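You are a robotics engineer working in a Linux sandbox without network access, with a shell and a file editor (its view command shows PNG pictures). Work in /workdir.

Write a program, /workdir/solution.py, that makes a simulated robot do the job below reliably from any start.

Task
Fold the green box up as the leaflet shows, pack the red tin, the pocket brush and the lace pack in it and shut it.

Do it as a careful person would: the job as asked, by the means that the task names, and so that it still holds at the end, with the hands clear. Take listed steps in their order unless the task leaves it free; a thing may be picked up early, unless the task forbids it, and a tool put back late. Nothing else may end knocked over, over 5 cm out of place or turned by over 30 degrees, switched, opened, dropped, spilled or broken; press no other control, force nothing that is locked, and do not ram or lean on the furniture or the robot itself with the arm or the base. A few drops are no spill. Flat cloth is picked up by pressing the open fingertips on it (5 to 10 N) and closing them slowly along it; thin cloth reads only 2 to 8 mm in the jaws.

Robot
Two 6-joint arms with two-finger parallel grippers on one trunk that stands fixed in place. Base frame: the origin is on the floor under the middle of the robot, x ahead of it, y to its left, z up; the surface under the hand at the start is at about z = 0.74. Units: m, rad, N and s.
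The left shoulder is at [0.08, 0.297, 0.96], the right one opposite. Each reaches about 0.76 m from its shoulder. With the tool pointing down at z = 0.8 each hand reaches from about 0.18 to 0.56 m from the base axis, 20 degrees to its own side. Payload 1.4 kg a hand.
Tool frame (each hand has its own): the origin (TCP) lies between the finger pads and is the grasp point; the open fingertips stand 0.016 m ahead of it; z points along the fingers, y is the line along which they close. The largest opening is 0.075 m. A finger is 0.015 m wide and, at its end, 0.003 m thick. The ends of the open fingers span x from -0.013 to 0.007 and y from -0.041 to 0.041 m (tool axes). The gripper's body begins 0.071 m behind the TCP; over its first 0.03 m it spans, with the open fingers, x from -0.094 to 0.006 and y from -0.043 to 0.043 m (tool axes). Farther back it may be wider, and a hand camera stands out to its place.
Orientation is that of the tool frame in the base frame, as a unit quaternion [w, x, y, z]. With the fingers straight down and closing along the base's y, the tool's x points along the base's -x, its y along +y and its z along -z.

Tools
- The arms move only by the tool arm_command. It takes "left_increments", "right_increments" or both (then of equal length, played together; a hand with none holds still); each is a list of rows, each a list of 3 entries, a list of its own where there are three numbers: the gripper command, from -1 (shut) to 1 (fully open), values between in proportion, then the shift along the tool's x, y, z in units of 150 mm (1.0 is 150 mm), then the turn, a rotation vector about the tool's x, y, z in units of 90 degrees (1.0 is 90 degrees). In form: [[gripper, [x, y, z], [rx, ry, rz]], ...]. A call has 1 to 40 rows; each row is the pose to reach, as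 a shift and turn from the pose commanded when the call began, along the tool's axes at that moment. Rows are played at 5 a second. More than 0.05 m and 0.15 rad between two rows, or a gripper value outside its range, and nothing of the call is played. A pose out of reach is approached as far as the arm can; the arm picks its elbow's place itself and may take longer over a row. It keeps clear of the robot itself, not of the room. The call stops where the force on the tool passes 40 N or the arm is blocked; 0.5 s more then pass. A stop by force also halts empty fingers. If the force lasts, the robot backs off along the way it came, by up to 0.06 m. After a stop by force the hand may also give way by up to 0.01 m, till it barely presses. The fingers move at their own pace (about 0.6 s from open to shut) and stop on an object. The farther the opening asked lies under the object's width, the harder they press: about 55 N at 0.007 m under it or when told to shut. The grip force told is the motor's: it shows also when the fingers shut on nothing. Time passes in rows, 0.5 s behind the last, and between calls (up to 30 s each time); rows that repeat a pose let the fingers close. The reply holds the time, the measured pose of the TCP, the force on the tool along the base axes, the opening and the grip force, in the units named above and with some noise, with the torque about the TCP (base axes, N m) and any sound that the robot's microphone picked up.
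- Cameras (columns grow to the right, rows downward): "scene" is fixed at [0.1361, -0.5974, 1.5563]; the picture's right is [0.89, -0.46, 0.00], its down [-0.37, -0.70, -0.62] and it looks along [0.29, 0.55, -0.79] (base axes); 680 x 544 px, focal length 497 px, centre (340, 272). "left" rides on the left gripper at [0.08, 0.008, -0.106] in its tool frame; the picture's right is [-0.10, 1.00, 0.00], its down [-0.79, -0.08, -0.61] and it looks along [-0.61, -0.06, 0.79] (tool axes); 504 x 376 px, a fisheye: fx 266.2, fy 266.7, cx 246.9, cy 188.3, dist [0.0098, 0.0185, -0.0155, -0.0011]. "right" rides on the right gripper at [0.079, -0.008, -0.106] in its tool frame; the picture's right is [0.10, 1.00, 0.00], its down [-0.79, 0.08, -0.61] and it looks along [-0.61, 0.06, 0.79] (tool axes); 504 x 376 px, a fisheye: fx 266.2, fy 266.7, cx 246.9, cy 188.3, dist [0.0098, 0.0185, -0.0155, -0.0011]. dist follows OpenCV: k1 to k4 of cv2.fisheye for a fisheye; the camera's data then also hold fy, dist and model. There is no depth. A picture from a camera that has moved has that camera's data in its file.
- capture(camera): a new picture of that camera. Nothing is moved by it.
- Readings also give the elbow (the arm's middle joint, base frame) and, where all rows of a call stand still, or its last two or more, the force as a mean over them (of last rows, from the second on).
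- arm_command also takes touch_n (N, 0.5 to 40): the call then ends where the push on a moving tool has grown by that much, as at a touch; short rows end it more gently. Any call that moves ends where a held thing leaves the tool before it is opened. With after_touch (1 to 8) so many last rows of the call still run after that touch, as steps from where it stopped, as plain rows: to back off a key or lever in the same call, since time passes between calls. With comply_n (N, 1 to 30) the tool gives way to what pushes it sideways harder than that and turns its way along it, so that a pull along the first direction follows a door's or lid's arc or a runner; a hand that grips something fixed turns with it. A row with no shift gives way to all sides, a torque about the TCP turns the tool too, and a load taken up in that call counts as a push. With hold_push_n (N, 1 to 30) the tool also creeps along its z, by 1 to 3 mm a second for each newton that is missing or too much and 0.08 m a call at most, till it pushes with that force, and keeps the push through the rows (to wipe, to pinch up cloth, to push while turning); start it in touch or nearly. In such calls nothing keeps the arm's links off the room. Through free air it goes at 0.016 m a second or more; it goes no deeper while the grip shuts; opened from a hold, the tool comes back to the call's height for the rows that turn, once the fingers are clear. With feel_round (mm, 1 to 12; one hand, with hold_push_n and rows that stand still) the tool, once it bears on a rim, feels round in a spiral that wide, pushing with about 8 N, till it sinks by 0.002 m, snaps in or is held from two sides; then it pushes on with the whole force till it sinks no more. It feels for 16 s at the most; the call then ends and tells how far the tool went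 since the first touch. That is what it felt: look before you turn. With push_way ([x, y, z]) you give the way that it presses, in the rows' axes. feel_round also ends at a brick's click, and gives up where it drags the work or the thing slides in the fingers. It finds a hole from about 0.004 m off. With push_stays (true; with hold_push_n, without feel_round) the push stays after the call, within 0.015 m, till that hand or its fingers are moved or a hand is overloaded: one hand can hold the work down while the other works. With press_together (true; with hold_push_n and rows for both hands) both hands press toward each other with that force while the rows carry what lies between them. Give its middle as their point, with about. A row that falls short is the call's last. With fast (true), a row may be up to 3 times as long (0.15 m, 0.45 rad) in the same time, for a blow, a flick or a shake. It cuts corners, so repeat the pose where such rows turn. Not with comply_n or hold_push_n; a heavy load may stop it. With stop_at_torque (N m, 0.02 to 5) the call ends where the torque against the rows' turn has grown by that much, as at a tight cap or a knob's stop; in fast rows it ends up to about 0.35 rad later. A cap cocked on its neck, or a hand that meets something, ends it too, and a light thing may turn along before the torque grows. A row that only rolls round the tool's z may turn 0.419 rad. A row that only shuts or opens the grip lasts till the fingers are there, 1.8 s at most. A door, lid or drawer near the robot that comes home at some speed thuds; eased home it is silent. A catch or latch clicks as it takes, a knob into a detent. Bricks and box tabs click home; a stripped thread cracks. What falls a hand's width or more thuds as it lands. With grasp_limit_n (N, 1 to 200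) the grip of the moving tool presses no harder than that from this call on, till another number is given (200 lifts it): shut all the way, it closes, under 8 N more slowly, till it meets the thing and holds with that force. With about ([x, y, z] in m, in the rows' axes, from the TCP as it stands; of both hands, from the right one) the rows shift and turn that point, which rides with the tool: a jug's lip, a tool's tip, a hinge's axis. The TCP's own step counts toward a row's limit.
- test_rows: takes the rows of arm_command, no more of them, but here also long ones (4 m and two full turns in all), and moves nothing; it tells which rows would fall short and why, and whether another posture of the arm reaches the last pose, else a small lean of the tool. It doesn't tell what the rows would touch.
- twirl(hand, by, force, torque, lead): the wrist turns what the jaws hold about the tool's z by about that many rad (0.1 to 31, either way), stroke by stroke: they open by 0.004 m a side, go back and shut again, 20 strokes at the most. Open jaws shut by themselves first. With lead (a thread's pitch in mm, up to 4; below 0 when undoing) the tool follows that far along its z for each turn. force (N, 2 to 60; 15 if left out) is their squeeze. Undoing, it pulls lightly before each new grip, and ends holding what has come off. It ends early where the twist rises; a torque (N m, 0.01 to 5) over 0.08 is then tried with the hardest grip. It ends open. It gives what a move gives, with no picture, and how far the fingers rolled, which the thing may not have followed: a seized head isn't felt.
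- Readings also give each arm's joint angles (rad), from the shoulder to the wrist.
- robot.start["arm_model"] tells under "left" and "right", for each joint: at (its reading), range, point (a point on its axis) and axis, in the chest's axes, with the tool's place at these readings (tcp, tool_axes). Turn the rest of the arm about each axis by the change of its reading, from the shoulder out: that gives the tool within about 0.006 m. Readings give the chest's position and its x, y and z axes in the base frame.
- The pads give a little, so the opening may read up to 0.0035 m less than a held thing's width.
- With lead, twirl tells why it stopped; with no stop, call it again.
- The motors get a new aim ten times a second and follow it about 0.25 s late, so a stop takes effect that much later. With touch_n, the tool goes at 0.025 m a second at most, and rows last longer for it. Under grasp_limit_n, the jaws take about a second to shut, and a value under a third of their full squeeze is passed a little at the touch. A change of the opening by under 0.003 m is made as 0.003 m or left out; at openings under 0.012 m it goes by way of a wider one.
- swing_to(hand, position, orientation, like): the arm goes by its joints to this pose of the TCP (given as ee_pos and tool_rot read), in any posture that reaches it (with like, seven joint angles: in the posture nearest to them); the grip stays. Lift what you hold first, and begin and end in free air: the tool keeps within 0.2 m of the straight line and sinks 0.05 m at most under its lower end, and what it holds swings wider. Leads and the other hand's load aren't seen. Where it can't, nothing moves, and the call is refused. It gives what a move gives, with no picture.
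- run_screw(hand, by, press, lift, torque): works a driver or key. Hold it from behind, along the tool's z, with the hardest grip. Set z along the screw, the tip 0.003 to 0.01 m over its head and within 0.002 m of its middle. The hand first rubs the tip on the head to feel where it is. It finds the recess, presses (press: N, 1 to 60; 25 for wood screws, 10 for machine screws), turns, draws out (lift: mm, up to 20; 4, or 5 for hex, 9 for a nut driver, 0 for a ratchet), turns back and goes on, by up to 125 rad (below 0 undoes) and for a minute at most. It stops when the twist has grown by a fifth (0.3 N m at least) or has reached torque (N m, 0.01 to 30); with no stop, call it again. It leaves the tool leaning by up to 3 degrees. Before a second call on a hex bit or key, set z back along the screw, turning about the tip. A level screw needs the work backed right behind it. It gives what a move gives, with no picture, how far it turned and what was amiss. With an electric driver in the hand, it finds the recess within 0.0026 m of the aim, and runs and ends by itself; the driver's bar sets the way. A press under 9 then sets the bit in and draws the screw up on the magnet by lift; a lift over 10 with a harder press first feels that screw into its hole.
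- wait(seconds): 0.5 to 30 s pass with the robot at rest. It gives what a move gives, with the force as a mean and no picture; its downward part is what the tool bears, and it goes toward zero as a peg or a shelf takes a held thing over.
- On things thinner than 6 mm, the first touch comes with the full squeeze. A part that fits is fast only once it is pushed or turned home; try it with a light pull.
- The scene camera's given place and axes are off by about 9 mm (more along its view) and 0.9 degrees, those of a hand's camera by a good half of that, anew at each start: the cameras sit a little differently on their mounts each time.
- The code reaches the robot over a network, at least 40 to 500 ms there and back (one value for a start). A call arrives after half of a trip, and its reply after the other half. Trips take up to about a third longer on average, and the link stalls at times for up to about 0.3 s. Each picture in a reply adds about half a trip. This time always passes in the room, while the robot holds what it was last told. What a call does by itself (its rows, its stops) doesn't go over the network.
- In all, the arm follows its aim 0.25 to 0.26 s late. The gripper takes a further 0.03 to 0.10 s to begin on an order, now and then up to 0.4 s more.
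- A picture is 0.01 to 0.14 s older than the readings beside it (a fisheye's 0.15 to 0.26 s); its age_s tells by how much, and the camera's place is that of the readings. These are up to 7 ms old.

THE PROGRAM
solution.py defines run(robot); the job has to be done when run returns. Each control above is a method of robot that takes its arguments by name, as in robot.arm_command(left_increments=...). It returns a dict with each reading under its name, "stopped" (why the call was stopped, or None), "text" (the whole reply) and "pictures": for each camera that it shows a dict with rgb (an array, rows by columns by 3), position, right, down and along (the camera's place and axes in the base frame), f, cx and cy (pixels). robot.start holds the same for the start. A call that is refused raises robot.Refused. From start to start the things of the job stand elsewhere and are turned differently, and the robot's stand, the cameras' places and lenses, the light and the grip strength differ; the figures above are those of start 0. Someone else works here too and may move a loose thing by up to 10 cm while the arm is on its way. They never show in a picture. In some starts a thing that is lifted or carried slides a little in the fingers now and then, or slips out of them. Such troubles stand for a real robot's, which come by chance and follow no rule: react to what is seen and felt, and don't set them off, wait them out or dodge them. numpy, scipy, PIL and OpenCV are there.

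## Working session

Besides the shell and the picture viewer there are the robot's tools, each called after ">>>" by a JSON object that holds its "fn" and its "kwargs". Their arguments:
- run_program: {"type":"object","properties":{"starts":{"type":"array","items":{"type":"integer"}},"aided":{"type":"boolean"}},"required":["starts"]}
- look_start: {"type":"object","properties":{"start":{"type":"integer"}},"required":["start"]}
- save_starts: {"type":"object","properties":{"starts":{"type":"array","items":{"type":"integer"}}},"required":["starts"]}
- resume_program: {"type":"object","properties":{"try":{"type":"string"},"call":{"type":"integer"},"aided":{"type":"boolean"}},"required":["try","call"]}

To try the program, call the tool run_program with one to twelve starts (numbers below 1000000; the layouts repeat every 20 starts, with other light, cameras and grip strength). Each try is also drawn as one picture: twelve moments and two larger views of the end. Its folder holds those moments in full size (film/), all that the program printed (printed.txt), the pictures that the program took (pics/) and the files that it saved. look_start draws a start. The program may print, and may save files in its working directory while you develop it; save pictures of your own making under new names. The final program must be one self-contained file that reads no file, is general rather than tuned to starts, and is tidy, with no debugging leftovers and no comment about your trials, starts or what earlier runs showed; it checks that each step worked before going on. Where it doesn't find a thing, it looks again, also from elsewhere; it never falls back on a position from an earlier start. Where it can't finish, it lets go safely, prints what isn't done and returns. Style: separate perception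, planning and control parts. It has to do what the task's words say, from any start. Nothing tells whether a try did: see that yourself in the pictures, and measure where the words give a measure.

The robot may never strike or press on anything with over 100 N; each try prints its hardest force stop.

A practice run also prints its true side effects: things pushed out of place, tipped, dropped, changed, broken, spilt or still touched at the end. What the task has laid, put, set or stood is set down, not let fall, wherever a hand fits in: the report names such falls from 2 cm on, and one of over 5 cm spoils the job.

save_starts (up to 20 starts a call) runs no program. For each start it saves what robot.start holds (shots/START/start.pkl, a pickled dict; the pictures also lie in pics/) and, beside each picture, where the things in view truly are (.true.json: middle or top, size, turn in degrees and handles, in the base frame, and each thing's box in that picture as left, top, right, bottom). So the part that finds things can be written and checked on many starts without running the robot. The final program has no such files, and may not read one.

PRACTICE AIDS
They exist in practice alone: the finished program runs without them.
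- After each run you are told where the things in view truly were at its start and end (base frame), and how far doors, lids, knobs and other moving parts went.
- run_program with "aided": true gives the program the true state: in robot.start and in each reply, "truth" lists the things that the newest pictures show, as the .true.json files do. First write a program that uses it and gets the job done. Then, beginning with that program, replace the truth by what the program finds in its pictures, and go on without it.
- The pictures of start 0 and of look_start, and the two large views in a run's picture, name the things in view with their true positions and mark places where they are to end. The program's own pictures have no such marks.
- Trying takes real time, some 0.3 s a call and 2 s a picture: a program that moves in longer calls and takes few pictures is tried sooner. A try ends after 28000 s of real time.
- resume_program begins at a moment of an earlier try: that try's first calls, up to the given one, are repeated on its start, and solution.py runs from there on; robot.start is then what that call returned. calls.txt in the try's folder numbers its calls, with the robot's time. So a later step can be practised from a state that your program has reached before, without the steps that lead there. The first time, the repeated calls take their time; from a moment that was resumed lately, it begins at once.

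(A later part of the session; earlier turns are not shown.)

```bash
cd /workdir; cat src/i_job.py
```

```text
# =============================================================================
# The job
# =============================================================================

# Where the box is best worked on (x, y, yaw) with its lid to the right; turned or mirrored if the lid lies to the left.
WALL_STATION, FRONT_STATION, LID_STATION = (0.378, -0.215, 195), (0.37, -0.08, 170), (0.39, -0.10, 178)
GOODS_SPOTS = [np.array([x, y, TABLE_Z]) for x, y in ((0.5, 0.25), (0.33, 0.35), (0.35, 0.1), (0.6, 0.05), (0.45, -0.4))]
BOX_SPOTS = [np.array([x, y, TABLE_Z]) for x, y in ((0.42, -0.4), (0.45, -0.15), (0.42, 0.15))]
# What a lid that was nearly shut and a front wall that was nearly rolled spring back to.
SPRUNG = {"lid": [{"back": 50, "lid": 42}],
          "front": [{"front": 51, "rim": rim, "inner": inner} for rim, inner in ((1, 17), (45, 38), (38, 70))]}
COMFORT = 0.5  # a plan worth less than this is a reason to slide the box to a better place
SLANT_SHORTFALL = 8 * MM  # a slanted hand comes down short of an item by this times the sine of its slant


class Job:
    def __init__(self, robot):
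        self.arms = Arms(robot)
        self.cameras, self.planner = Cameras(self.arms), Planner(self.arms)
        self.parked = {hand: parking(hand, robot.start["pictures"]["scene"]["position"]) for hand in HANDS}
        self.station, self.board, self.locked, self.doubted, self.slips = WALL_STATION, None, [], Pose(), 0

    @property
    def box(self):
        return self.planner.box

    # ----- moving about

    def go(self, hand, way, margin=0.015):
        for _ in range(3):
            if not self.arms.travel(hand, self.planner.transit(hand, way, margin)):
                return
        raise Failure("the %s hand's way is blocked" % hand)

    def park(self, *hands):
        for hand in hands:
            if np.linalg.norm(self.arms.pose(hand).p - self.parked[hand].p) > 0.04:
                self.go(hand, Way(self.parked[hand], MAX_GAP))

    def look_from(self, hand, target, bearing, **stance):
        way = self.planner.viewpoint(hand, target, bearing, **stance)
        if way is None:
            return []
        self.park(other(hand))
        return [] if self.arms.travel(hand, self.planner.transit(hand, way, 0.028)) else [self.cameras.look(hand)]

    def look_at(self, spot, aside=0.0):
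        hand = nearer_hand(spot)
        return self.look_from(hand, spot, bearing_of(spot - ARM_BASE[hand]) + aside)

    # ----- finding things

    def survey(self):
        """Finds the blank, calibrates both arms and the scene camera on it, and maps what stands near."""
        first = [self.cameras.view(name, picture) for name, picture in self.arms.robot.start["pictures"].items()]
        self.planner.set_box(search_blank(first) or Box(Pose()))
        if not any(self.measure_blank(earlier) for earlier in (first, [], [])) and self.cameras.scene is None:
            raise Failure("the flat box cannot be made out")
        self.check_board()

    def find_blank(self, scene, earlier):
        """A coarse pose of the blank from the scene picture, or if need be from the hands' pictures too."""
        blank = search_blank([scene]) or search_blank([scene] + earlier)
        return blank or search_blank([scene] + [view for spot in BOX_SPOTS for view in self.look_at(spot)])

    def overview(self):
        self.park(*HANDS)
        return self.cameras.look("scene")

    def measure_blank(self, earlier):
        """One round of the survey. Returns False if the blank was not seen well or did not lie still."""
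        self.cameras.scene = None
        scene = self.overview()
        blank = self.find_blank(scene, earlier)
        if blank is None:
            return False
        self.planner.set_box(blank)
        self.map_table(earlier + [scene])
        views = [view for hand in HANDS for view in self.circle(hand)]
        again = self.overview()
        self.cameras.learn_tints(views + [scene, again])
        calibrated = calibrate(views, blank)
        if calibrated is None:
            return False
        self.arms.recalibrate(calibrated[0])
        self.planner.set_box(calibrated[1])
        self.cameras.scene = Fit([scene], self.box, 1e-5, reaches=(24, 16, 10, 6, 4, 3)).views[0].pose
        for view in views + [scene]:
            self.cameras.place(view)
        self.map_table([scene] + views)
        return not stirred(scene, again)

    def circle(self, hand):
        """Pictures of the blank in many postures of one arm."""
        base, views = ARM_BASE[hand], []
        spots = sorted((self.box.at(0, y, 0) for y in (-110, 0, 130, 220)), key=lambda spot: np.linalg.norm(spot - base))
        for k, (roll, lean, pitch, distance) in enumerate(((-80, -15, 0, 0.27), (-70, 12, 15, 0.22), (0, 20, 20, 0.3),
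                                                           (5, -15, 0, 0.23), (75, -20, 10, 0.3), (80, 15, 0, 0.24))):
            for spot in spots[k % 3::-1]:
                seen = self.look_from(hand, spot, bearing_of(spot - base) + roll, lean=lean, pitch=pitch, distance=distance)
                views += seen
                if seen:
                    break
        return views

    def map_table(self, views):
        self.map_board(views)
        leaflet = find_leaflet(views)
        if leaflet:
            middle = leaflet @ Pose((0.045, 0, LEAFLET[1] / 2 - 0.03))
            self.planner.slabs["leaflet"] = Slab(middle, (0.1, *(LEAFLET + [0.02, 0.08])))

    def map_board(self, views):
        board = find_board(views)
        if board:
            self.board = board
            self.planner.slabs["board"] = Slab(board.shifted(-UP * BOARD[2] / 2), BOARD + [0, BOARD_LABEL, 0])
            self.planner.slabs["goods"] = Slab(board.shifted(UP * 0.011), (0.095, 0.25, 0.022))
        return board

    def check_board(self):
        """Takes a near look at the goods' board, searching the table for it if need be."""
        for spot in ([self.board.p] if self.board else []) + GOODS_SPOTS:
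            views = self.look_at(spot, -25)
            if self.map_board(views):
                self.map_board(views + self.look_at(self.board.p, 25))
                return
        raise Failure("the goods are nowhere to be seen")

    def observe(self, hand, worked, *outcomes):
        """Looks at the box from two sides, and from more if need be, until its model fits the pictures.

        If it may have been moved or have sprung open, a first look is taken before the hand moves.
        """
        guesses, views, fit = [*outcomes, self.box], [], None
        sprung = [self.box.folded(folds) for folds in SPRUNG.get(worked[0], ())]
        if sprung or not outcomes:
            glances = [self.cameras.look(eye) for eye in (hand, "scene")]
            guesses.insert(0, track(glances, guesses + sprung, worked, self.locked).box)
        self.planner.set_box(*guesses)
        ahead = wrap(2 * self.box.pose.yaw()) / 2
        nearer = math.copysign(70, wrap(self.arms.pose(hand).yaw() + 180 - ahead))
        for eye, aside in itertools.product((hand, other(hand)), (nearer, -nearer, 0)):
            along = self.box.pose.inverse()(self.box.crease(worked[0]).p)[1] / MM
            seen = self.look_from(eye, self.box.at(0, 0.85 * along, 20) + turn(UP, ahead)[:, 0] * 0.035, ahead + aside)
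            views += seen + ([self.cameras.look("scene")] if seen and not views else [])
            if seen and len(views) > 2:
                fit = track(views, guesses + sprung, worked, self.locked)
                if fit.sound and (fit.doubt.get(worked[0], 0) < 2 and max(fit.doubt.values(), default=0) < 6 or len(views) > 4):
                    break
                self.planner.set_box(fit.box, *guesses)
        if not fit or not fit.sound:
            raise Failure("the box cannot be made out")
        self.planner.set_box(fit.box)

    def drift(self, hand):
        """The small shift from the model to the box as a hand sees it from close by, or None if it has been moved."""
        loose = {name: 1.5 for name in HINGES if abs(self.box.angles[name]) > 8}
        fit = Fit([self.cameras.look(hand)], self.box, 0.004, loose, (12, 8, 5, 3))
        shift, tool = fit.box.pose @ self.box.pose.inverse(), self.arms.pose(hand)
        if fit.matched > 0.45 * fit.expected - 3 and tool.apart(shift @ tool, 0.05) < 7.5 * MM:
            return shift
        checked, self.doubted = self.doubted.apart(self.box.pose) < 5 * MM, self.box.pose
        return Pose() if checked else None

    def find(self, name):
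        """Looks for an item, first where it should be, and notes all the goods in sight."""
        slabs = self.planner.slabs
        spots = [slabs[name].pose.p if name in slabs else self.board.p, *np.linspace(self.box.pose.p, self.board.p, 3)]
        for aside, spot in [*itertools.product((0, 70, -70), spots), *itertools.product((0,), GOODS_SPOTS)]:
            for view in self.look_at(spot, aside):
                found = {each: find_item(view, each, spot, self.box, self.board) for each in GOODS}
                slabs.update({each: Slab(pose, GOODS[each]) for each, pose in found.items() if pose})
                if found[name]:
                    return
        raise Failure("the %s is nowhere to be seen" % name)

    def item_drift(self, hand, name):
        """The shift from an item's model to the item as a hand sees it from close by, or None if it is gone."""
        model = self.planner.slabs[name].pose
        seen = find_item(self.cameras.look(hand), name, model.p, self.box, self.board, model)
        if seen is None:
            return None
        shortfall = self.arms.pose(hand).R[:, 2] * [1, 1, 0] * SLANT_SHORTFALL
        seen = Pose(seen.p + shortfall, turn(UP, wrap(2 * (seen.yaw() - model.yaw())) / 2) @ model.R)
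        self.planner.slabs[name] = Slab(seen, GOODS[name])
        return seen @ model.inverse() if seen.apart(model, 0.04) < 25 * MM else None

    # ----- doing one step

    def approach(self, hand, strokes, margin=0.015):
        """Takes a hand to where some strokes begin and fits them to the box as seen from there; None if it is gone."""
        self.go(hand, strokes[0].ways[0], margin)
        shift = self.drift(hand)
        return shift and [stroke.moved(shift) for stroke in strokes]

    def perform(self, plan):
        """Carries out a plan. Returns False if the box was no longer where the plan has it."""
        hand, helper = plan.hand, other(plan.hand)
        self.park(hand if plan.pin else helper)
        pin = self.approach(helper, plan.pin) if plan.pin else []
        if pin is None:
            return False
        pinned = pin and plan.option.pins.during.stop or len(plan.strokes)
        slipped = bool(self.arms.play(helper, pin[:2])) and self.arms.pose(helper).apart(pin[1].ways[-1].pose, 0) > 5 * MM
        self.slips += slipped
        strokes = None if slipped else self.approach(hand, plan.strokes)
        stopped = strokes and self.arms.play(hand, strokes[:pinned])
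        if stopped:
            self.arms.let_go(hand)
        self.arms.play(helper, pin[2:])
        if strokes and not stopped and self.arms.play(hand, strokes[pinned:]):
            self.arms.let_go(hand)
        return bool(strokes)

    def attempt(self, plan, worked, outcome):
        """Carries out a plan and looks at what came of it."""
        performed = self.perform(plan)
        self.observe(plan.hand, worked, *[outcome] * performed)
        return performed

    def slide(self, goal):
        """Slides the box to a pose by one of its standing sides, in stages if need be."""
        for _ in range(5):
            if goal.apart(self.box.pose) < 0.014:
                return
            stages = [self.box.pose.towards(goal, share) for share in (1.0, 0.6, 0.35, 0.2)]
            plans = ((stage, self.planner.plan(drag_action(self.box, stage), least))
                     for least in (0.5, 0.2) for stage in stages)
            stage, plan = next((found for found in plans if found[1]), (None, None))
            if plan is None:
                return
            self.attempt(plan, SIDES, Box(stage, self.box.angles))

    def station_pose(self):
        x, y, yaw = self.station
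        if self.box.pose.R[0, 0] > 0:
            y, yaw = (y, yaw - 180) if self.station == WALL_STATION else (-y, 180 - yaw)
        return Pose.planar(x, y, TABLE_Z, yaw)

    def move_to(self, station):
        self.station = station
        self.slide(next(self.planner.places(self.station_pose()), self.box.pose))

    def prepare(self, make, avoid=()):
        """Plans an action, first sliding the box to a better place for it if that is needed and possible."""
        def fresh():
            action = make(self.box)
            for index in avoid:
                action.options[index % len(action.options)].penalty += 0.3
            return action

        for _ in range(2):
            action = fresh()
            plan = self.planner.plan(action, 0.05)
            best, goal = plan.worth + 0.1 if plan else -np.inf, None
            if best >= COMFORT + 0.1 or not handles(self.box):
                break
            for pose in itertools.islice(self.planner.places(self.station_pose()), 500):
                there = self.planner.plan(action, max(best, 0.2), pose, enough=0.85)
                if there and there.worth > best:
                    best, goal = there.worth, pose
                if best >= COMFORT + 0.2:
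                    break
            if goal is None:
                break
            self.slide(goal)
        else:
            plan = self.planner.plan(fresh(), 0.05)
        if plan is None:
            raise Failure("neither hand can reach to %s" % action.name)
        return plan

    def work(self, what, done, make, hinges, tries=7):
        """Repeats an action, differently if it did not help, until it has had its effect."""
        failed = {}
        for _ in range(tries):
            if done():
                return
            before = self.box.angles[hinges[0]]
            plan = self.prepare(make, failed.get(make(self.box).name, ()))
            if self.attempt(plan, hinges, self.box.folded(plan.outcome)) and self.box.angles[hinges[0]] < before + 4:
                failed.setdefault(plan.action.name, []).append(plan.action.options.index(plan.option))
        if not done():
            raise Failure("%s: it stands at %.0f degrees" % (what, self.box.angles[hinges[0]]))

    def crease(self, name, least):
        self.work("folding the " + title(name), lambda: self.box.angles[name] >= least,
                  lambda box: crease_action(box, name), family(name), 10)

    # ----- the steps

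    def raise_sides(self):
        def ease(name):
            plan = self.planner.plan(crease_action(self.box, name))
            return plan.worth if plan else -1

        first, second = sorted(SIDES, key=ease, reverse=True)
        self.crease(first, 56)
        self.move_to(WALL_STATION)
        self.crease(second, 86)
        self.crease(first, 86)

    def turn_in(self, ears, least):
        for name in ears:
            self.work("turning in the " + title(name), lambda: self.box.angles[name] >= least,
                      lambda box: ear_action(box, name), [name, PANELS[name].parent])

    def turn_ears(self):
        self.turn_in(BACK_EARS + FRONT_EARS, 83)
        self.turn_in(FRONT_EARS, 79)

    def square_sides(self):
        """The ear of a side that leans outward stands too high for the rim to fold over it."""
        for name in SIDES:
            with contextlib.suppress(Failure):
                self.work("squaring the side", lambda: self.box.angles[name] >= 85, lambda box: square_action(box, name),
                          family(name), 2)

    def hook_front(self):
        """Rolls the front wall over the ears. If the rim's crease lags behind the inner wall's, it is sharpened first."""
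        for count in range(6):
            if self.box.angles["front"] >= HOOKED:
                return
            self.square_sides()
            if self.box.angles["front"] >= 25 and curl(self.box) >= (100 if count < 2 else CURLED):
                self.attempt(self.prepare(flatten_action), FRONT, self.box)
            plan = self.prepare(lambda box: roll_action(box, count))
            self.attempt(plan, FRONT, self.box.folded(plan.outcome))
        if self.box.angles["front"] < HOOKED:
            raise Failure("the front wall does not stay up")

    def roll_front(self):
        self.crease("inner", 14)
        self.station, self.arms.clicks = FRONT_STATION, 0
        for force in (21, 26, 30, 30):
            self.hook_front()
            seated = self.attempt(self.prepare(lambda box: seat_action(box, force)), FRONT, self.box)
            if seated and self.box.angles["front"] >= HOOKED:
                if self.arms.clicks >= 2:
                    break
                self.attempt(self.prepare(roll_action), FRONT, self.box)
        self.hook_front()
        if self.arms.clicks < 2:
            print("The front wall's tabs were not heard to click home.")
        self.locked = FRONT + SIDES
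        self.planner.set_box(self.box.folded(dict.fromkeys(self.locked, 90)))

    def crease_lid(self):
        self.move_to(LID_STATION)
        self.crease("flap", 62)
        for name in WINGS:
            self.crease(name, 88)

    def raise_back(self):
        self.turn_in(BACK_EARS, 79)
        self.work("lifting the lid", lambda: self.box.angles["back"] >= 11, lift_action, LID[:3] + BACK_EARS)
        self.work("raising the back wall", lambda: self.box.angles["back"] >= 30, raise_action, LID[:3] + BACK_EARS)

    def pack(self):
        self.check_board()
        del self.planner.slabs["goods"]
        for name in GOODS:
            with contextlib.suppress(Failure):
                self.pack_item(name)
        for name in GOODS:
            if name not in self.planner.slabs or not self.packed(name):
                self.pack_item(name)

    def packed(self, name, slack=0.0):
        """Whether an item lies in the box, clear of where the wings and the flap go in."""
        pose, half = self.box.pose.inverse() @ self.planner.slabs[name].pose, GOODS[name][:2] / 2
        extent = half if name == "red tin" else abs(pose.R[:2, :2]) @ half
        wing = WINGS[int(pose.p[0] < 0)]
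        room = np.clip(84 + polar(PANELS[wing].length, self.box.angles[wing])[0], 78, 83)
        return np.all(abs(pose.p[:2] - [0, 5 * MM]) + extent < np.array([room, 72]) * MM + slack)

    def make_way(self, name):
        """Slides the box to where an item can be both taken and put into it. Returns whether there is such a place."""
        for pose in itertools.islice(self.planner.places(self.station_pose()), 0, 1200, 8):
            if plan_transfer(self.planner.with_box(Box(pose, self.box.angles)), name, 0.25)[1]:
                self.slide(pose)
                return True
        return False

    def pack_item(self, name):
        self.find(name)
        for _ in range(8):
            if self.packed(name):
                return
            worth, taking, grip = plan_transfer(self.planner, name, -0.3)
            if taking is None and self.packed(name, 15 * MM):
                return
            raking = worth < 0.15 and self.planner.plan(rake_action(self.planner.slabs, name), 0.05)
            if worth < 0.15 and not raking:
                if self.make_way(name):
                    continue
                raking = self.planner.plan(rake_action(self.planner.slabs, name, 20 * MM), 0.05)
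            if not raking and not taking:
                raise Failure("the %s is out of reach" % name)
            self.transfer(name, raking or taking, None if raking else grip)
        if not self.packed(name):
            raise Failure("the %s does not get into the box" % name)

    def transfer(self, name, taking, grip):
        """Takes an item into the box, or without a grip only rakes it nearer, and looks where it then lies."""
        hand = taking.hand
        self.park(other(hand))
        self.go(hand, taking.strokes[0].ways[0])
        shift = self.item_drift(hand, name)
        if shift:
            if self.planner.rate(hand, taking.strokes, taking.action.touched, shift=shift) < 0:
                return
            stopped = self.arms.play(hand, [stroke.moved(shift) for stroke in taking.strokes])
            if stopped or grip and not self.set_down(hand, name, grip):
                self.arms.let_go(hand)
        self.find(name)

    def set_down(self, hand, name, grip):
        """Sets a held item down in the box, or else back where it lay. Returns False if it is lost or the hand stopped."""
        origin = self.planner.slabs.pop(name).pose
        for _ in range(3):
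            setting = self.arms.holding(hand) and self.planner.plan(put_action(self.box, name, hand, grip), -0.2)
            strokes = setting and self.approach(hand, setting.strokes, 0.04)
            if strokes or not setting:
                break
            self.observe(hand, LID[:3])
        if not self.arms.holding(hand):
            return False
        if not strokes:
            strokes = put(origin @ grip.inverse(), GOODS[name][1])
            self.go(hand, strokes[0].ways[0], 0.04)
        self.planner.slabs[name] = Slab(strokes[1].ways[0].pose @ grip, GOODS[name])
        return not self.arms.play(hand, strokes)

    def shut(self):
        for name in GOODS:
            self.planner.slabs.pop(name, None)
        self.slips = 0
        self.work("shutting the lid", lambda: self.box.angles["lid"] + self.box.angles["back"] > 174,
                  lambda box: shut_action(box, self.slips), ["lid", "back", "flap"])


def run(robot):
    job = Job(robot)
    steps = [("finding the box", job.survey), ("sides up", job.raise_sides), ("ears in", job.turn_ears),
             ("front wall", job.roll_front), ("flap and wings", job.crease_lid), ("back wall", job.raise_back),
             ("packing", job.pack), ("shutting", job.shut)]
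    for count, (_, step) in enumerate(steps):
        try:
            step()
        except (Failure, robot.Refused) as trouble:
            print("Stopped: %s. Not done: %s." % (trouble, ", ".join(name for name, _ in steps[count:])))
            break
    for hand in HANDS:
        try:
            job.park(hand)
        except (Failure, robot.Refused) as trouble:
            print("The %s hand could not be taken back: %s." % (hand, trouble))
```

```bash
cd /workdir; cat src/f_folds.py
```

```text
# =============================================================================
# Planning: the strokes that fold a crease
# =============================================================================

KEEP = 0.57  # the share of a held fold that the card keeps
HOOKED = 82  # the front wall stands this steeply only while the inner wall hooks over the ears
CURLED = 70  # the rim and the inner wall together keep this much of a fold only once the rim's crease has given
GOODS_SQUEEZE = 9.0


def polar(radius, degrees):
    return radius * np.array([math.cos(math.radians(degrees)), math.sin(math.radians(degrees))])


def spaced(first, last, step):
    return np.linspace(first, last, max(1, math.ceil(abs(last - first) / step)) + 1)


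class Stance:
    """How a hand stands at a crease: spun about its fingers, and tilted along the crease.

    Points are (x, z) in mm in the crease's frame; `lean` turns the hand the way the crease folds.
    """

    def __init__(self, crease, spin, tilt):
        self.crease = crease
        self.R = turn((1, 0, 0), tilt) @ axes_zy(-UP, (1, 0, 0)) @ turn(UP, spin)
        self.outer = round(self.R[0, 1])
        slope = self.R[2, 0] if abs(tilt) < 60 else 0
        self.corner = TIP[0] if abs(slope) < 0.05 else TIP_CORNERS[int(slope < 0)]

    def way(self, point, lean, gap, finger=0, opening=None, force=(0, 0)):
        """Puts the outer (1) or inner (-1) fingertip, or the middle between them (0), on a point."""
        at = (self.corner, self.outer * finger * gap / 2, 16)
        way = place(self.crease.R @ turn((0, -1, 0), lean) @ self.R, self.crease([point[0] * MM, 0, point[1] * MM]),
                    gap if opening is None else opening, at)
        return way.pushing(self.crease.R @ [force[0], 0, force[1]], at)


def pry(stance, length, angle, top):
    """Lifts a panel off the table: one fingertip presses it by the crease, the other grips its edge."""
    foot, gap = 5.0, length - 5.0

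    def held(lean, opening, press):
        point = polar(foot + lean / 12, lean) + polar(1.5, lean + 90)
        return stance.way(point, lean - 3, gap, -1, opening, (0, -press))

    def spread(height, inner=0.0, outer=0.0):
        way = stance.way((foot - 2, height), -2.7, gap + 8, -1, force=(0, -inner))
        return way.pushing(-UP * outer, (stance.corner, stance.outer * (gap + 8) / 2, 16))

    eased = 0.55 * top + 8
    gripping = held(0, 0, 20).pushing(-UP * 3, (stance.corner, stance.outer * gap / 2, 16))
    return [Stroke([spread(30 + length * math.sin(math.radians(angle))), spread(10)], 10),
            Stroke([spread(1.5), spread(1.5, 20, 3)], 5),
            Stroke([gripping] * 3, 10, hold=0.5, grasp_limit_n=7), Stroke([held(2, 0, 21)] * 3, 10, hold=0.5, grasp_limit_n=16),
            Stroke([held(lean, 0, 21) for lean in spaced(2, top, 10)], 6, hold=2.0 if top > 45 else 7.0),
            Stroke([held(eased, 0, 18)], 10),
            Stroke([held(eased, gap + 12, 6), held(eased, gap + 12, 0).backed(25)], 10, grasp_limit_n=200)]


def swing(stance, radius, angle, top, press, hold):
    """Turns a clamped panel about its crease, holds it there, eases it back and lets go."""
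    def held(at, gap=0, force=0):
        return stance.way(polar(radius, at), at - 90, gap).pushing(-UP * force)

    rest = max(KEEP * top + 3, min(angle, 80))
    return [Stroke([held(at, 0, press) for at in spaced(angle, top, 12)], 11, hold=hold),
            Stroke([held(at) for at in spaced(top, rest, 12)] + [held(rest, gap) for gap in (12, 20, 28)], 12)]


def raise_and_swing(stance, length, angle, top):
    """Shuts the jaws on a half-raised panel while lifting with its edge, then swings it on to `top`."""
    depth = min(length * math.sin(math.radians(angle)) - 3, 24)

    def closing(at, slack=0.0, force=0.0):
        gap = depth / math.tan(math.radians(at)) + 3 / math.sin(math.radians(at))
        tip = polar(length, at) + [1.5 + slack, -depth]
        return stance.way(tip, 0, min(gap + 2 * slack, 75), 1, force=(0, -force))

    around = closing(angle, 6)
    gaps = spaced(depth / math.tan(math.radians(angle)), 0, 3.5)
    strokes = [Stroke([around.backed(depth + 15), around], 10),
               Stroke([closing(math.degrees(math.atan2(depth, gap)), 0, 3) for gap in gaps], 6),
               *swing(stance, length - depth, 90, top, 4, 7.0)]
    return strokes + [Stroke([strokes[-1].ways[-1].backed(depth + 15)], 15)]


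def fold_over(stance, length, angle, top, steepest):
    """One fingertip stands on the parent panel while the other closes on a standing panel and presses it far over."""
    foot = min(57, 66 - length * math.cos(math.radians(angle)))
    stand, flat = np.array([-foot, 2.8]), steepest + 90

    def way(at, slack=0.0, press=1.0):
        late = max(at - flat, 0) / (top - flat)
        if late:
            span = polar(polar(1, flat) @ stand, at) + polar(1.5, at - 90) - stand
            lean, gap = math.degrees(math.atan2(span[1], span[0])), np.linalg.norm(span)
        else:
            lean = np.interp(at, (angle, 105), (4, steepest))
            gap = min((polar(length, at) - stand) @ polar(1, lean) + 1.5 + slack, 75)
        held = stance.way(stand, lean, gap, -1, gap - late * press, press * np.array([-4 * late, -20 + 10 * late]))
        return held.pushing(-UP * 18 * late * press, (stance.corner, stance.outer * gap / 2, 16))

    around, free = way(angle, 12, 0), way(angle, 75, 0)
    return [Stroke([around.backed(length + 12), around.backed(8)], 10), Stroke([around, way(angle, 12)], 5),
            Stroke([way(at) for at in np.r_[spaced(angle, flat, 10), spaced(flat, top, 9)[1:]]], 5, hold=8.0),
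            Stroke([way(at, 2, 0.7) for at in spaced(top, 100, 15)[1:]] + [free, free.backed(length + 12)], 10)]


def press_over(stance, length, angle, top):
    """Presses on the edge of a standing panel and walks it over and down."""
    def on_edge(at, force, above=0.0):
        tip = polar(length, at) + [1.5, 1.5 * abs(math.cos(math.radians(at))) + above]
        return stance.way(tip, 0, 0, force=(-0.25 * force if at < 115 else 0, -force))

    rest = KEEP * top
    return [Stroke([on_edge(angle, 0, 25), on_edge(angle, 0, 5)], 10),
            Stroke([on_edge(angle, 0), on_edge(angle + 2, 5)], 4),
            Stroke([on_edge(at, np.interp(at, (110, 150), (5, 8))) for at in spaced(angle, top, 12)[1:]], 6, hold=9.0,
                   firm=10, settle=1.2),
            Stroke([on_edge(at, 0) for at in spaced(top, rest + 15, 10)] + [on_edge(rest + 15, 0, 25)], 8)]


def ear_radius(stance):
    """How far from its crease an ear is held, so that the slanted edge of the finger stays clear of the side wall."""
    slant = stance.R @ [-1, 0, -1]
    return max(36.0, 21.5 - 22 * slant[2] / abs(slant[1]))


def roll_ear(stance, angle, top):
    """Clamps an upright ear from above and rolls it about its crease."""
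    around = stance.way(polar(ear_radius(stance), angle), angle - 90, 30)
    strokes = [Stroke([around.backed(40), around], 10), *swing(stance, ear_radius(stance), angle, top, 2, 6.0)]
    return strokes + [Stroke([strokes[-1].ways[-1].backed(40)], 15)]


def carry(stance, angle, lean, shift):
    """Clamps a standing wall and slides the whole box by a rigid shift."""
    opening = 28 + 24 * abs(math.cos(math.radians(angle - lean)))
    around, held = stance.way(polar(46, angle) - polar(12, 90 + lean), lean, opening), stance.way(polar(34, 90 + lean), lean, 0)
    count = math.ceil(max(np.linalg.norm((shift @ held.pose).minus(held.pose) * [1, 1, 1, 0, 0, 0.3]) / 0.03, 1))
    ways = [Way((held.pose.towards(shift @ held.pose, share)).shifted(UP * MM), 0.0) for share in np.arange(count + 1) / count]
    free = around.moved(shift)
    return [Stroke([around.backed(40), around], 10), Stroke([held] * 2, 4), Stroke(ways, 12), Stroke([free] * 2, 4),
            Stroke([free.backed(40)], 12)]


def square(stance, angle):
    """Clamps a wall that leans outward and stands it upright."""
    around = stance.way(polar(46, (angle + 90) / 2) - [0, 12], 0, 40)
    held, free = (stance.way(polar(34, 93), 3, gap) for gap in (0, 28))
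    return [Stroke([around.backed(40), around], 10), Stroke([held] * 3, 4, hold=4.0), Stroke([free, free, free.backed(40)], 12)]


def on_inner(stance, up, over, down, inset, lean, slack):
    """Puts the inner fingertip on the inner wall, `inset` mm from its edge, the outer one `slack` mm off the front wall."""
    top, slope, across = polar(PANELS["front"].length, up), up + over + down, polar(1, lean)
    edge = top + polar(PANELS["rim"].length, up + over) + polar(PANELS["inner"].length, slope)
    slope = max(slope, 105 + lean)
    inset = min(inset, edge[1] - 2.5) if slope < 90 else inset
    tip = edge - polar(inset, slope) + polar(3, slope - 90) + polar(2.1, lean - 45)
    gap = (top + polar(1.5, up - 90) - tip) @ across + slack
    gap = float(np.clip(min(gap, (tip[1] - 8) / max(-across[1], 0.01)), 0, 75))
    return stance.way(tip, lean, gap, -1).folding({"front": up, "rim": over, "inner": down})


def through(make, stance, *stages):
    """Waypoints made from rows of values, and from those between the rows."""
    columns = np.array(stages, float).T
    return [make(stance, *(np.interp(at, range(len(stages)), column) for column in columns))
            for at in spaced(0, len(stages) - 1, 0.34)]


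def raise_front(stance, pried, inset):
    """Raises the front wall by the inner wall's edge, then anew from close by the rim, so that the rim's crease gives."""
    rising = through(on_inner, stance, (0, 0, pried, 18, -30, -75), (35, 6, pried + 8, 18, -30, -75),
                     (65, 8, pried + 12, 18, -30, -75), (88, 8, 33, 17, -30, -75))
    again = through(on_inner, stance, (32, 0, 20, inset, -30, 10), (60, 2, 22, inset, -30, 15), (90, 5, 25, inset, -30, 26))
    breaking = through(on_inner, stance, (90, 15, 36, inset, -30, 26), (90, 50, 42, inset, -30, 22))
    outward = stance.crease.R[:, 0] * MM
    before, off, anew = (Way(way.pose.shifted(outward * 12), way.opening) for way in (rising[0], rising[3], again[0]))
    return [Stroke([before.raised(35), before]), Stroke(rising, 8, hold=3.0, firm=8), Stroke(rising[-3:3:-2] + [off, anew]),
            Stroke(again, 8, firm=8), Stroke(breaking, 4, firm=15, settle=1.5, or_past=True)]


def flatten_rim(crease, tilt, angle):
    """Sharpens the rim's crease: the lower finger stands the front wall up, then the higher one presses on its ridge."""
    gap, side = 20.5 / abs(math.sin(math.radians(tilt))), np.sign(tilt)
    higher = (0.5, side * gap / 2, 16)

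    def way(up, height, off=0.0, force=(0, 0, 0)):
        spread = gap * math.cos(math.radians(tilt))
        R = turn(UP, side * math.degrees(math.asin((12.5 + off) / spread))) @ turn((1, 0, 0), tilt) @ DOWN
        x, z = polar(PANELS["front"].length, up) + [-5, height]
        held = place(crease.R @ R, crease(np.array([x, side * spread, z]) * MM), gap, higher)
        return held.pushing(crease.R @ force, higher).folding({"front": max(up, angle)})

    before, rising = way(angle - 12, 18), spaced(angle, 90, 8)
    return [Stroke([before.raised(45), before]), Stroke([way(up, 13) for up in rising], 6, firm=6, settle=1.5),
            Stroke([way(90, 6, 0, (-2, 0, 0)), way(90, 6, 0, (-2, 0, -8)), way(90, 6, 8, (-3, 0, -10)),
                    way(91, 2, 10, (-5, 0, -34))], 4, hold=7.0),
            Stroke([way(90, 4, 8)] + [way(up, 14, 8) for up in rising[::-1]] + [before, before.raised(45)])]


def push_front(stance, angle):
    """The outer finger stands up a front wall that has sprung back, the inner one reaching over it."""
    def behind(up, off=0.0):
        return stance.way(polar(PANELS["front"].length, up) - polar(11, max(up, 60)) + polar(2 + off, up - 90), -30, 70, 1)

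    return [Stroke([behind(angle, 12).backed(35), behind(angle, 12)]),
            Stroke([behind(up) for up in spaced(angle, 90, 10)], 6, firm=6),
            Stroke([stance.way((1.5, 48), lean, gap, 1) for lean, gap in ((-25, 52), (-12, 44), (-4, 42))], 5, firm=6)]


def click_tabs(stance):
    """Squeezes the tabs over the base to their slots, then leans the hand so that its inner finger draws them in."""
    rolled = {"front": 90, "rim": 90, "inner": 90}

    def pinch(gap):
        return stance.way((0, 18), 2, gap, 1, gap if gap > 10 else 0).folding(rolled)

    def lever(lean, squeeze, press=16):
        gap = (9.8 + 40 * math.sin(math.radians(lean))) / math.cos(math.radians(lean))
        held = stance.way(np.array([1.5, PANELS["front"].length]) + polar(40, lean - 90), lean, gap, 1, 0, (0, -press))
        held.wrench[3:] += stance.crease.R @ [0, -44 * MM * squeeze, 0]
        return held.folding(rolled)

    eased, free = stance.way((-3.4, 19), 0, 25).folding(rolled), stance.way((-6, 22), 0, 75).folding(rolled)
    return [Stroke([pinch(gap) for gap in (19, 15, 9.8, 9.8, 9.8, 9.8)], 5, grasp_limit_n=30),
            Stroke([lever(0, 0), lever(0, 20), lever(3, 30), lever(5, 30), lever(7, 30)], 5, until_click=True),
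            Stroke([lever(lean, 45) for lean in (8, 10, 12, 13)], 5, until_click=True, grasp_limit_n=45),
            Stroke([lever(5, 20, 8), eased] + [free] * 3 + [free.backed(70)], 12, grasp_limit_n=200)]


def roll_over(stance, front, curl, inset):
    """Raises the front wall, rolls the inner wall down behind the ears and clicks its tabs home."""
    rolling = through(on_inner, stance, (90, 70, 38, 40, -28, 18), (90, 86, 36, 34, -22, 12), (90, 90, 42, 18, -10, 5),
                      (90, 90, 50, 14, 2, 0), (90, 90, 62, 14, 2, 0), (90, 88, 74, 14, 2, 0))
    if front >= HOOKED:
        before = on_inner(stance, 90, 90, 42, 18, 0, 8)
        rising, rolling = [Stroke([before.raised(50), before])], rolling[7:]
    else:
        rising = raise_front(stance, min(curl, 25), inset) if curl < CURLED or front < 25 else push_front(stance, front)
    return [*rising, Stroke(rolling, 5, firm=10, within=18), *click_tabs(stance)]


def lid_point(back, lid, along, off):
    """A point so many mm along the lid and off its outside, in the frame of the back wall's crease."""
    return polar(PANELS["back"].length, back) + polar(along, back + lid) + polar(off, back + lid - 90)


def flap_point(back, lid, flap, along, off):
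    slope = back + lid + flap
    return lid_point(back, lid, PANELS["lid"].length, 0) + polar(along, slope) + polar(off, slope - 90)


def lift_lid(box, along, spin, tilt, top):
    """Starts the back wall's crease: the clamped flap lifts the lid off the table, pulling it straight."""
    back, lid, flap = (box.angles[name] for name in ("back", "lid", "flap"))

    def held(at, gap=0, pull=0):
        folds = {"back": at, "lid": lid + pull * 3}
        stance = Stance(box.folded(folds).crease("flap", along), spin, tilt)
        return stance.way(polar(26, flap), flap - 90, gap, force=(pull, 0)).folding(folds)

    rest = KEEP * top - 9
    return [Stroke([held(back, 28).backed(40), held(back, 28)], 10), Stroke([held(back)] * 2),
            Stroke([held(at, 0, min(at - back, 16) / 8) for at in spaced(back, top, 8)], 12, hold=5.0),
            Stroke([held(at) for at in spaced(top, rest, 8)] + [held(rest, 32)] * 2 + [held(rest, 32).backed(45)], 14)]


def on_lid(stance, folds, lean, gap, off=0.0, force=0.0):
    """Puts the rear fingertip on the outside of the lid, or its flank under the lid's edge while that is low."""
    edge, slope = lid_point(folds["back"], folds["lid"], PANELS["lid"].length, 0), folds["back"] + folds["lid"]
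    slope = max(slope, 106 + lean)
    blunt = 3 * max(1 - gap / 6, 0) * max(math.sin(math.radians(lean - slope + 270)), 0)
    tip = edge - polar(min(48, edge[1] - 18), slope) + polar(3 + blunt + off, slope - 90) + polar(2.1, lean - 135)
    return stance.way(tip, lean, gap, 1, force=polar(force, slope + 105)).folding(folds)


def raise_back(stance, back, lid, top):
    """Stands the back wall up by pushing on the lid, holds it there and lets it spring back."""
    def way(wall, bend=0.0, off=0.0, force=0.0):
        return on_lid(stance, {"back": wall, "lid": lid + bend}, -50, 0, off, force)

    rest = KEEP * top - 7
    return [Stroke([way(back, 0, 14).backed(50), way(back, 0, 14)], 10),
            Stroke([way(wall, min(wall - back, 12), 0, 2) for wall in spaced(back, top, 9)], 9, hold=7.0, firm=5),
            Stroke([way(wall) for wall in spaced(top, rest, 10)] + [way(rest, 0, 18), way(rest, 0, 18).backed(60)], 14)]


def shut(stance, back, lid, flap):
    """Pushes the lid over with the rear fingertip; the front one folds the flap in behind the rim."""
    def way(wall, cover, lean, gap, off=0.0, force=0.0, tuck=flap):
        return on_lid(stance, {"back": wall, "lid": cover, "flap": tuck}, lean, gap, off, force)

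    def tucking(cover, tuck, force):
        reach = lid_point(90, cover, 105, 3) - flap_point(90, cover, tuck, 33, 3)
        lean, gap = math.degrees(math.atan2(reach[1], reach[0])), np.linalg.norm(reach) - 3
        push = polar(force, cover + 255)
        return way(90, cover, lean, gap, 0, 1, tuck).pushing(stance.crease.R @ [push[0], 0, push[1]],
                                                             (stance.corner, -stance.outer * gap / 2, 16))

    bent = min(lid + (90 - back) / 3, 50)
    before, flush = way(back, lid, -50, 0, 15), way(90, 90, 0, 51, tuck=90)
    rising = [way(wall, np.interp(wall, (back, 90), (lid, bent)), -50, 0, 0, 1.5) for wall in spaced(back, 90, 8)]
    over = [way(90, cover, -48, 0, 0, 2) for cover in spaced(bent, 55, 8)[1:]]
    reaching = [way(90, 55, -42, 72, 0, 2), way(90, 58, -22, 72, 0, 2), tucking(60, flap, 0)]
    retreat = [*reaching[::-1], way(90, 50, -50, 0, 4), *rising[::-1], before]
    return [Stroke([before.backed(50), before], 10), Stroke(rising + over, 8, firm=5), Stroke(reaching, 6, firm=5),
            Stroke([tucking(61, tuck, 5) for tuck in spaced(flap, 114, 11)[1:]], 5, firm=7, retreat=retreat, settle=1.5),
            Stroke([tucking(cover, 114, 5) for cover in spaced(61, 76, 4)[1:]], 5, firm=7, within=7,
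                   retreat=[tucking(61, 114, 5)] + retreat),
            Stroke([way(90, 79, 14, 54, 0, 2, 95), way(90, 84, 0, 54, 0, 3, 92)], 5),
            Stroke([flush.pushing(-UP * force) for force in (4, 12)], 5, hold=1.5),
            Stroke([flush, flush.raised(60), flush.raised(140)], 10)]


def pin(R, point, force, drag, hold):
    """Presses the fingertips on a point of the card, and takes them off again."""
    down = place(R, point, 0)
    approach = [down.raised(12).backed(55), down.raised(8)]
    return [Stroke(approach, 15),
            Stroke([down, down.pushing(-UP * force), down.pushing(drag - UP * force)], 6, hold, within=28),
            Stroke([down] + approach[::-1], 15)]


def grip_on(item, R):
    """The tool pose whose pads lie over the middle of an item, the fingertips just clear of what it rests on."""
    pad, half = np.array([-3, 0, 8]) * MM, item.half[1]
    lowest = min((R @ (np.array([x * MM, y, TIP_AHEAD]) - pad))[2] for x in TIP_CORNERS for y in (-half, half))
    return Pose(item.pose.p + UP * (2.5 * MM - item.half[2] - lowest) - R @ pad, R)


def pick(item, R, slack):
    around = Way(grip_on(item, R), min(2 * (item.half[1] + slack * MM), MAX_GAP))
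    held = Way(around.pose, 2 * item.half[1]).pushing(-UP * 1.2)
    return [Stroke([around.backed(20).raised(30), around.backed(20), around, around.pushing(-UP * 1.2)], 8),
            Stroke([held] * 7, carrying=True, grasp_limit_n=GOODS_SQUEEZE),
            Stroke([held.raised(20), held.backed(20).raised(30)], carrying=True)]


def put(pose, width):
    held, free = Way(pose, width), Way(pose, width + 10 * MM)
    return [Stroke([held.backed(40).raised(45), held.backed(20).raised(10), held.raised(8)], carrying=True),
            Stroke([held, held.pushing(-UP * 2)], 4, carrying=True), Stroke([free] * 4, grasp_limit_n=200),
            Stroke([free.backed(20), free.backed(40).raised(45)], 10)]


def rake(item, way, distance, tilt, spin):
    """Draws an item some way nearer with the fingertips hooked behind it."""
    R = axes_zx(-UP - way * math.tan(math.radians(tilt)), way) @ turn(UP, spin)
    corner, hook = (TIP_CORNERS[1], 0, 16) if spin == 0 else TIP, 8 * MM
    behind = abs(way @ item.pose.R[:, :2]) @ item.half[:2] + hook * math.tan(math.radians(tilt + (spin != 0) * 12))
    first, last = (place(R, item.pose.p + way * (along - behind) + UP * (item.half[2] - hook), 0, corner)
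                   for along in (-8 * MM, distance))
    return [Stroke([first.raised(25).backed(15), first.raised(14), first], 8), Stroke([last], 6),
            Stroke([last.raised(14), last.raised(25).backed(15)], 8)]
```

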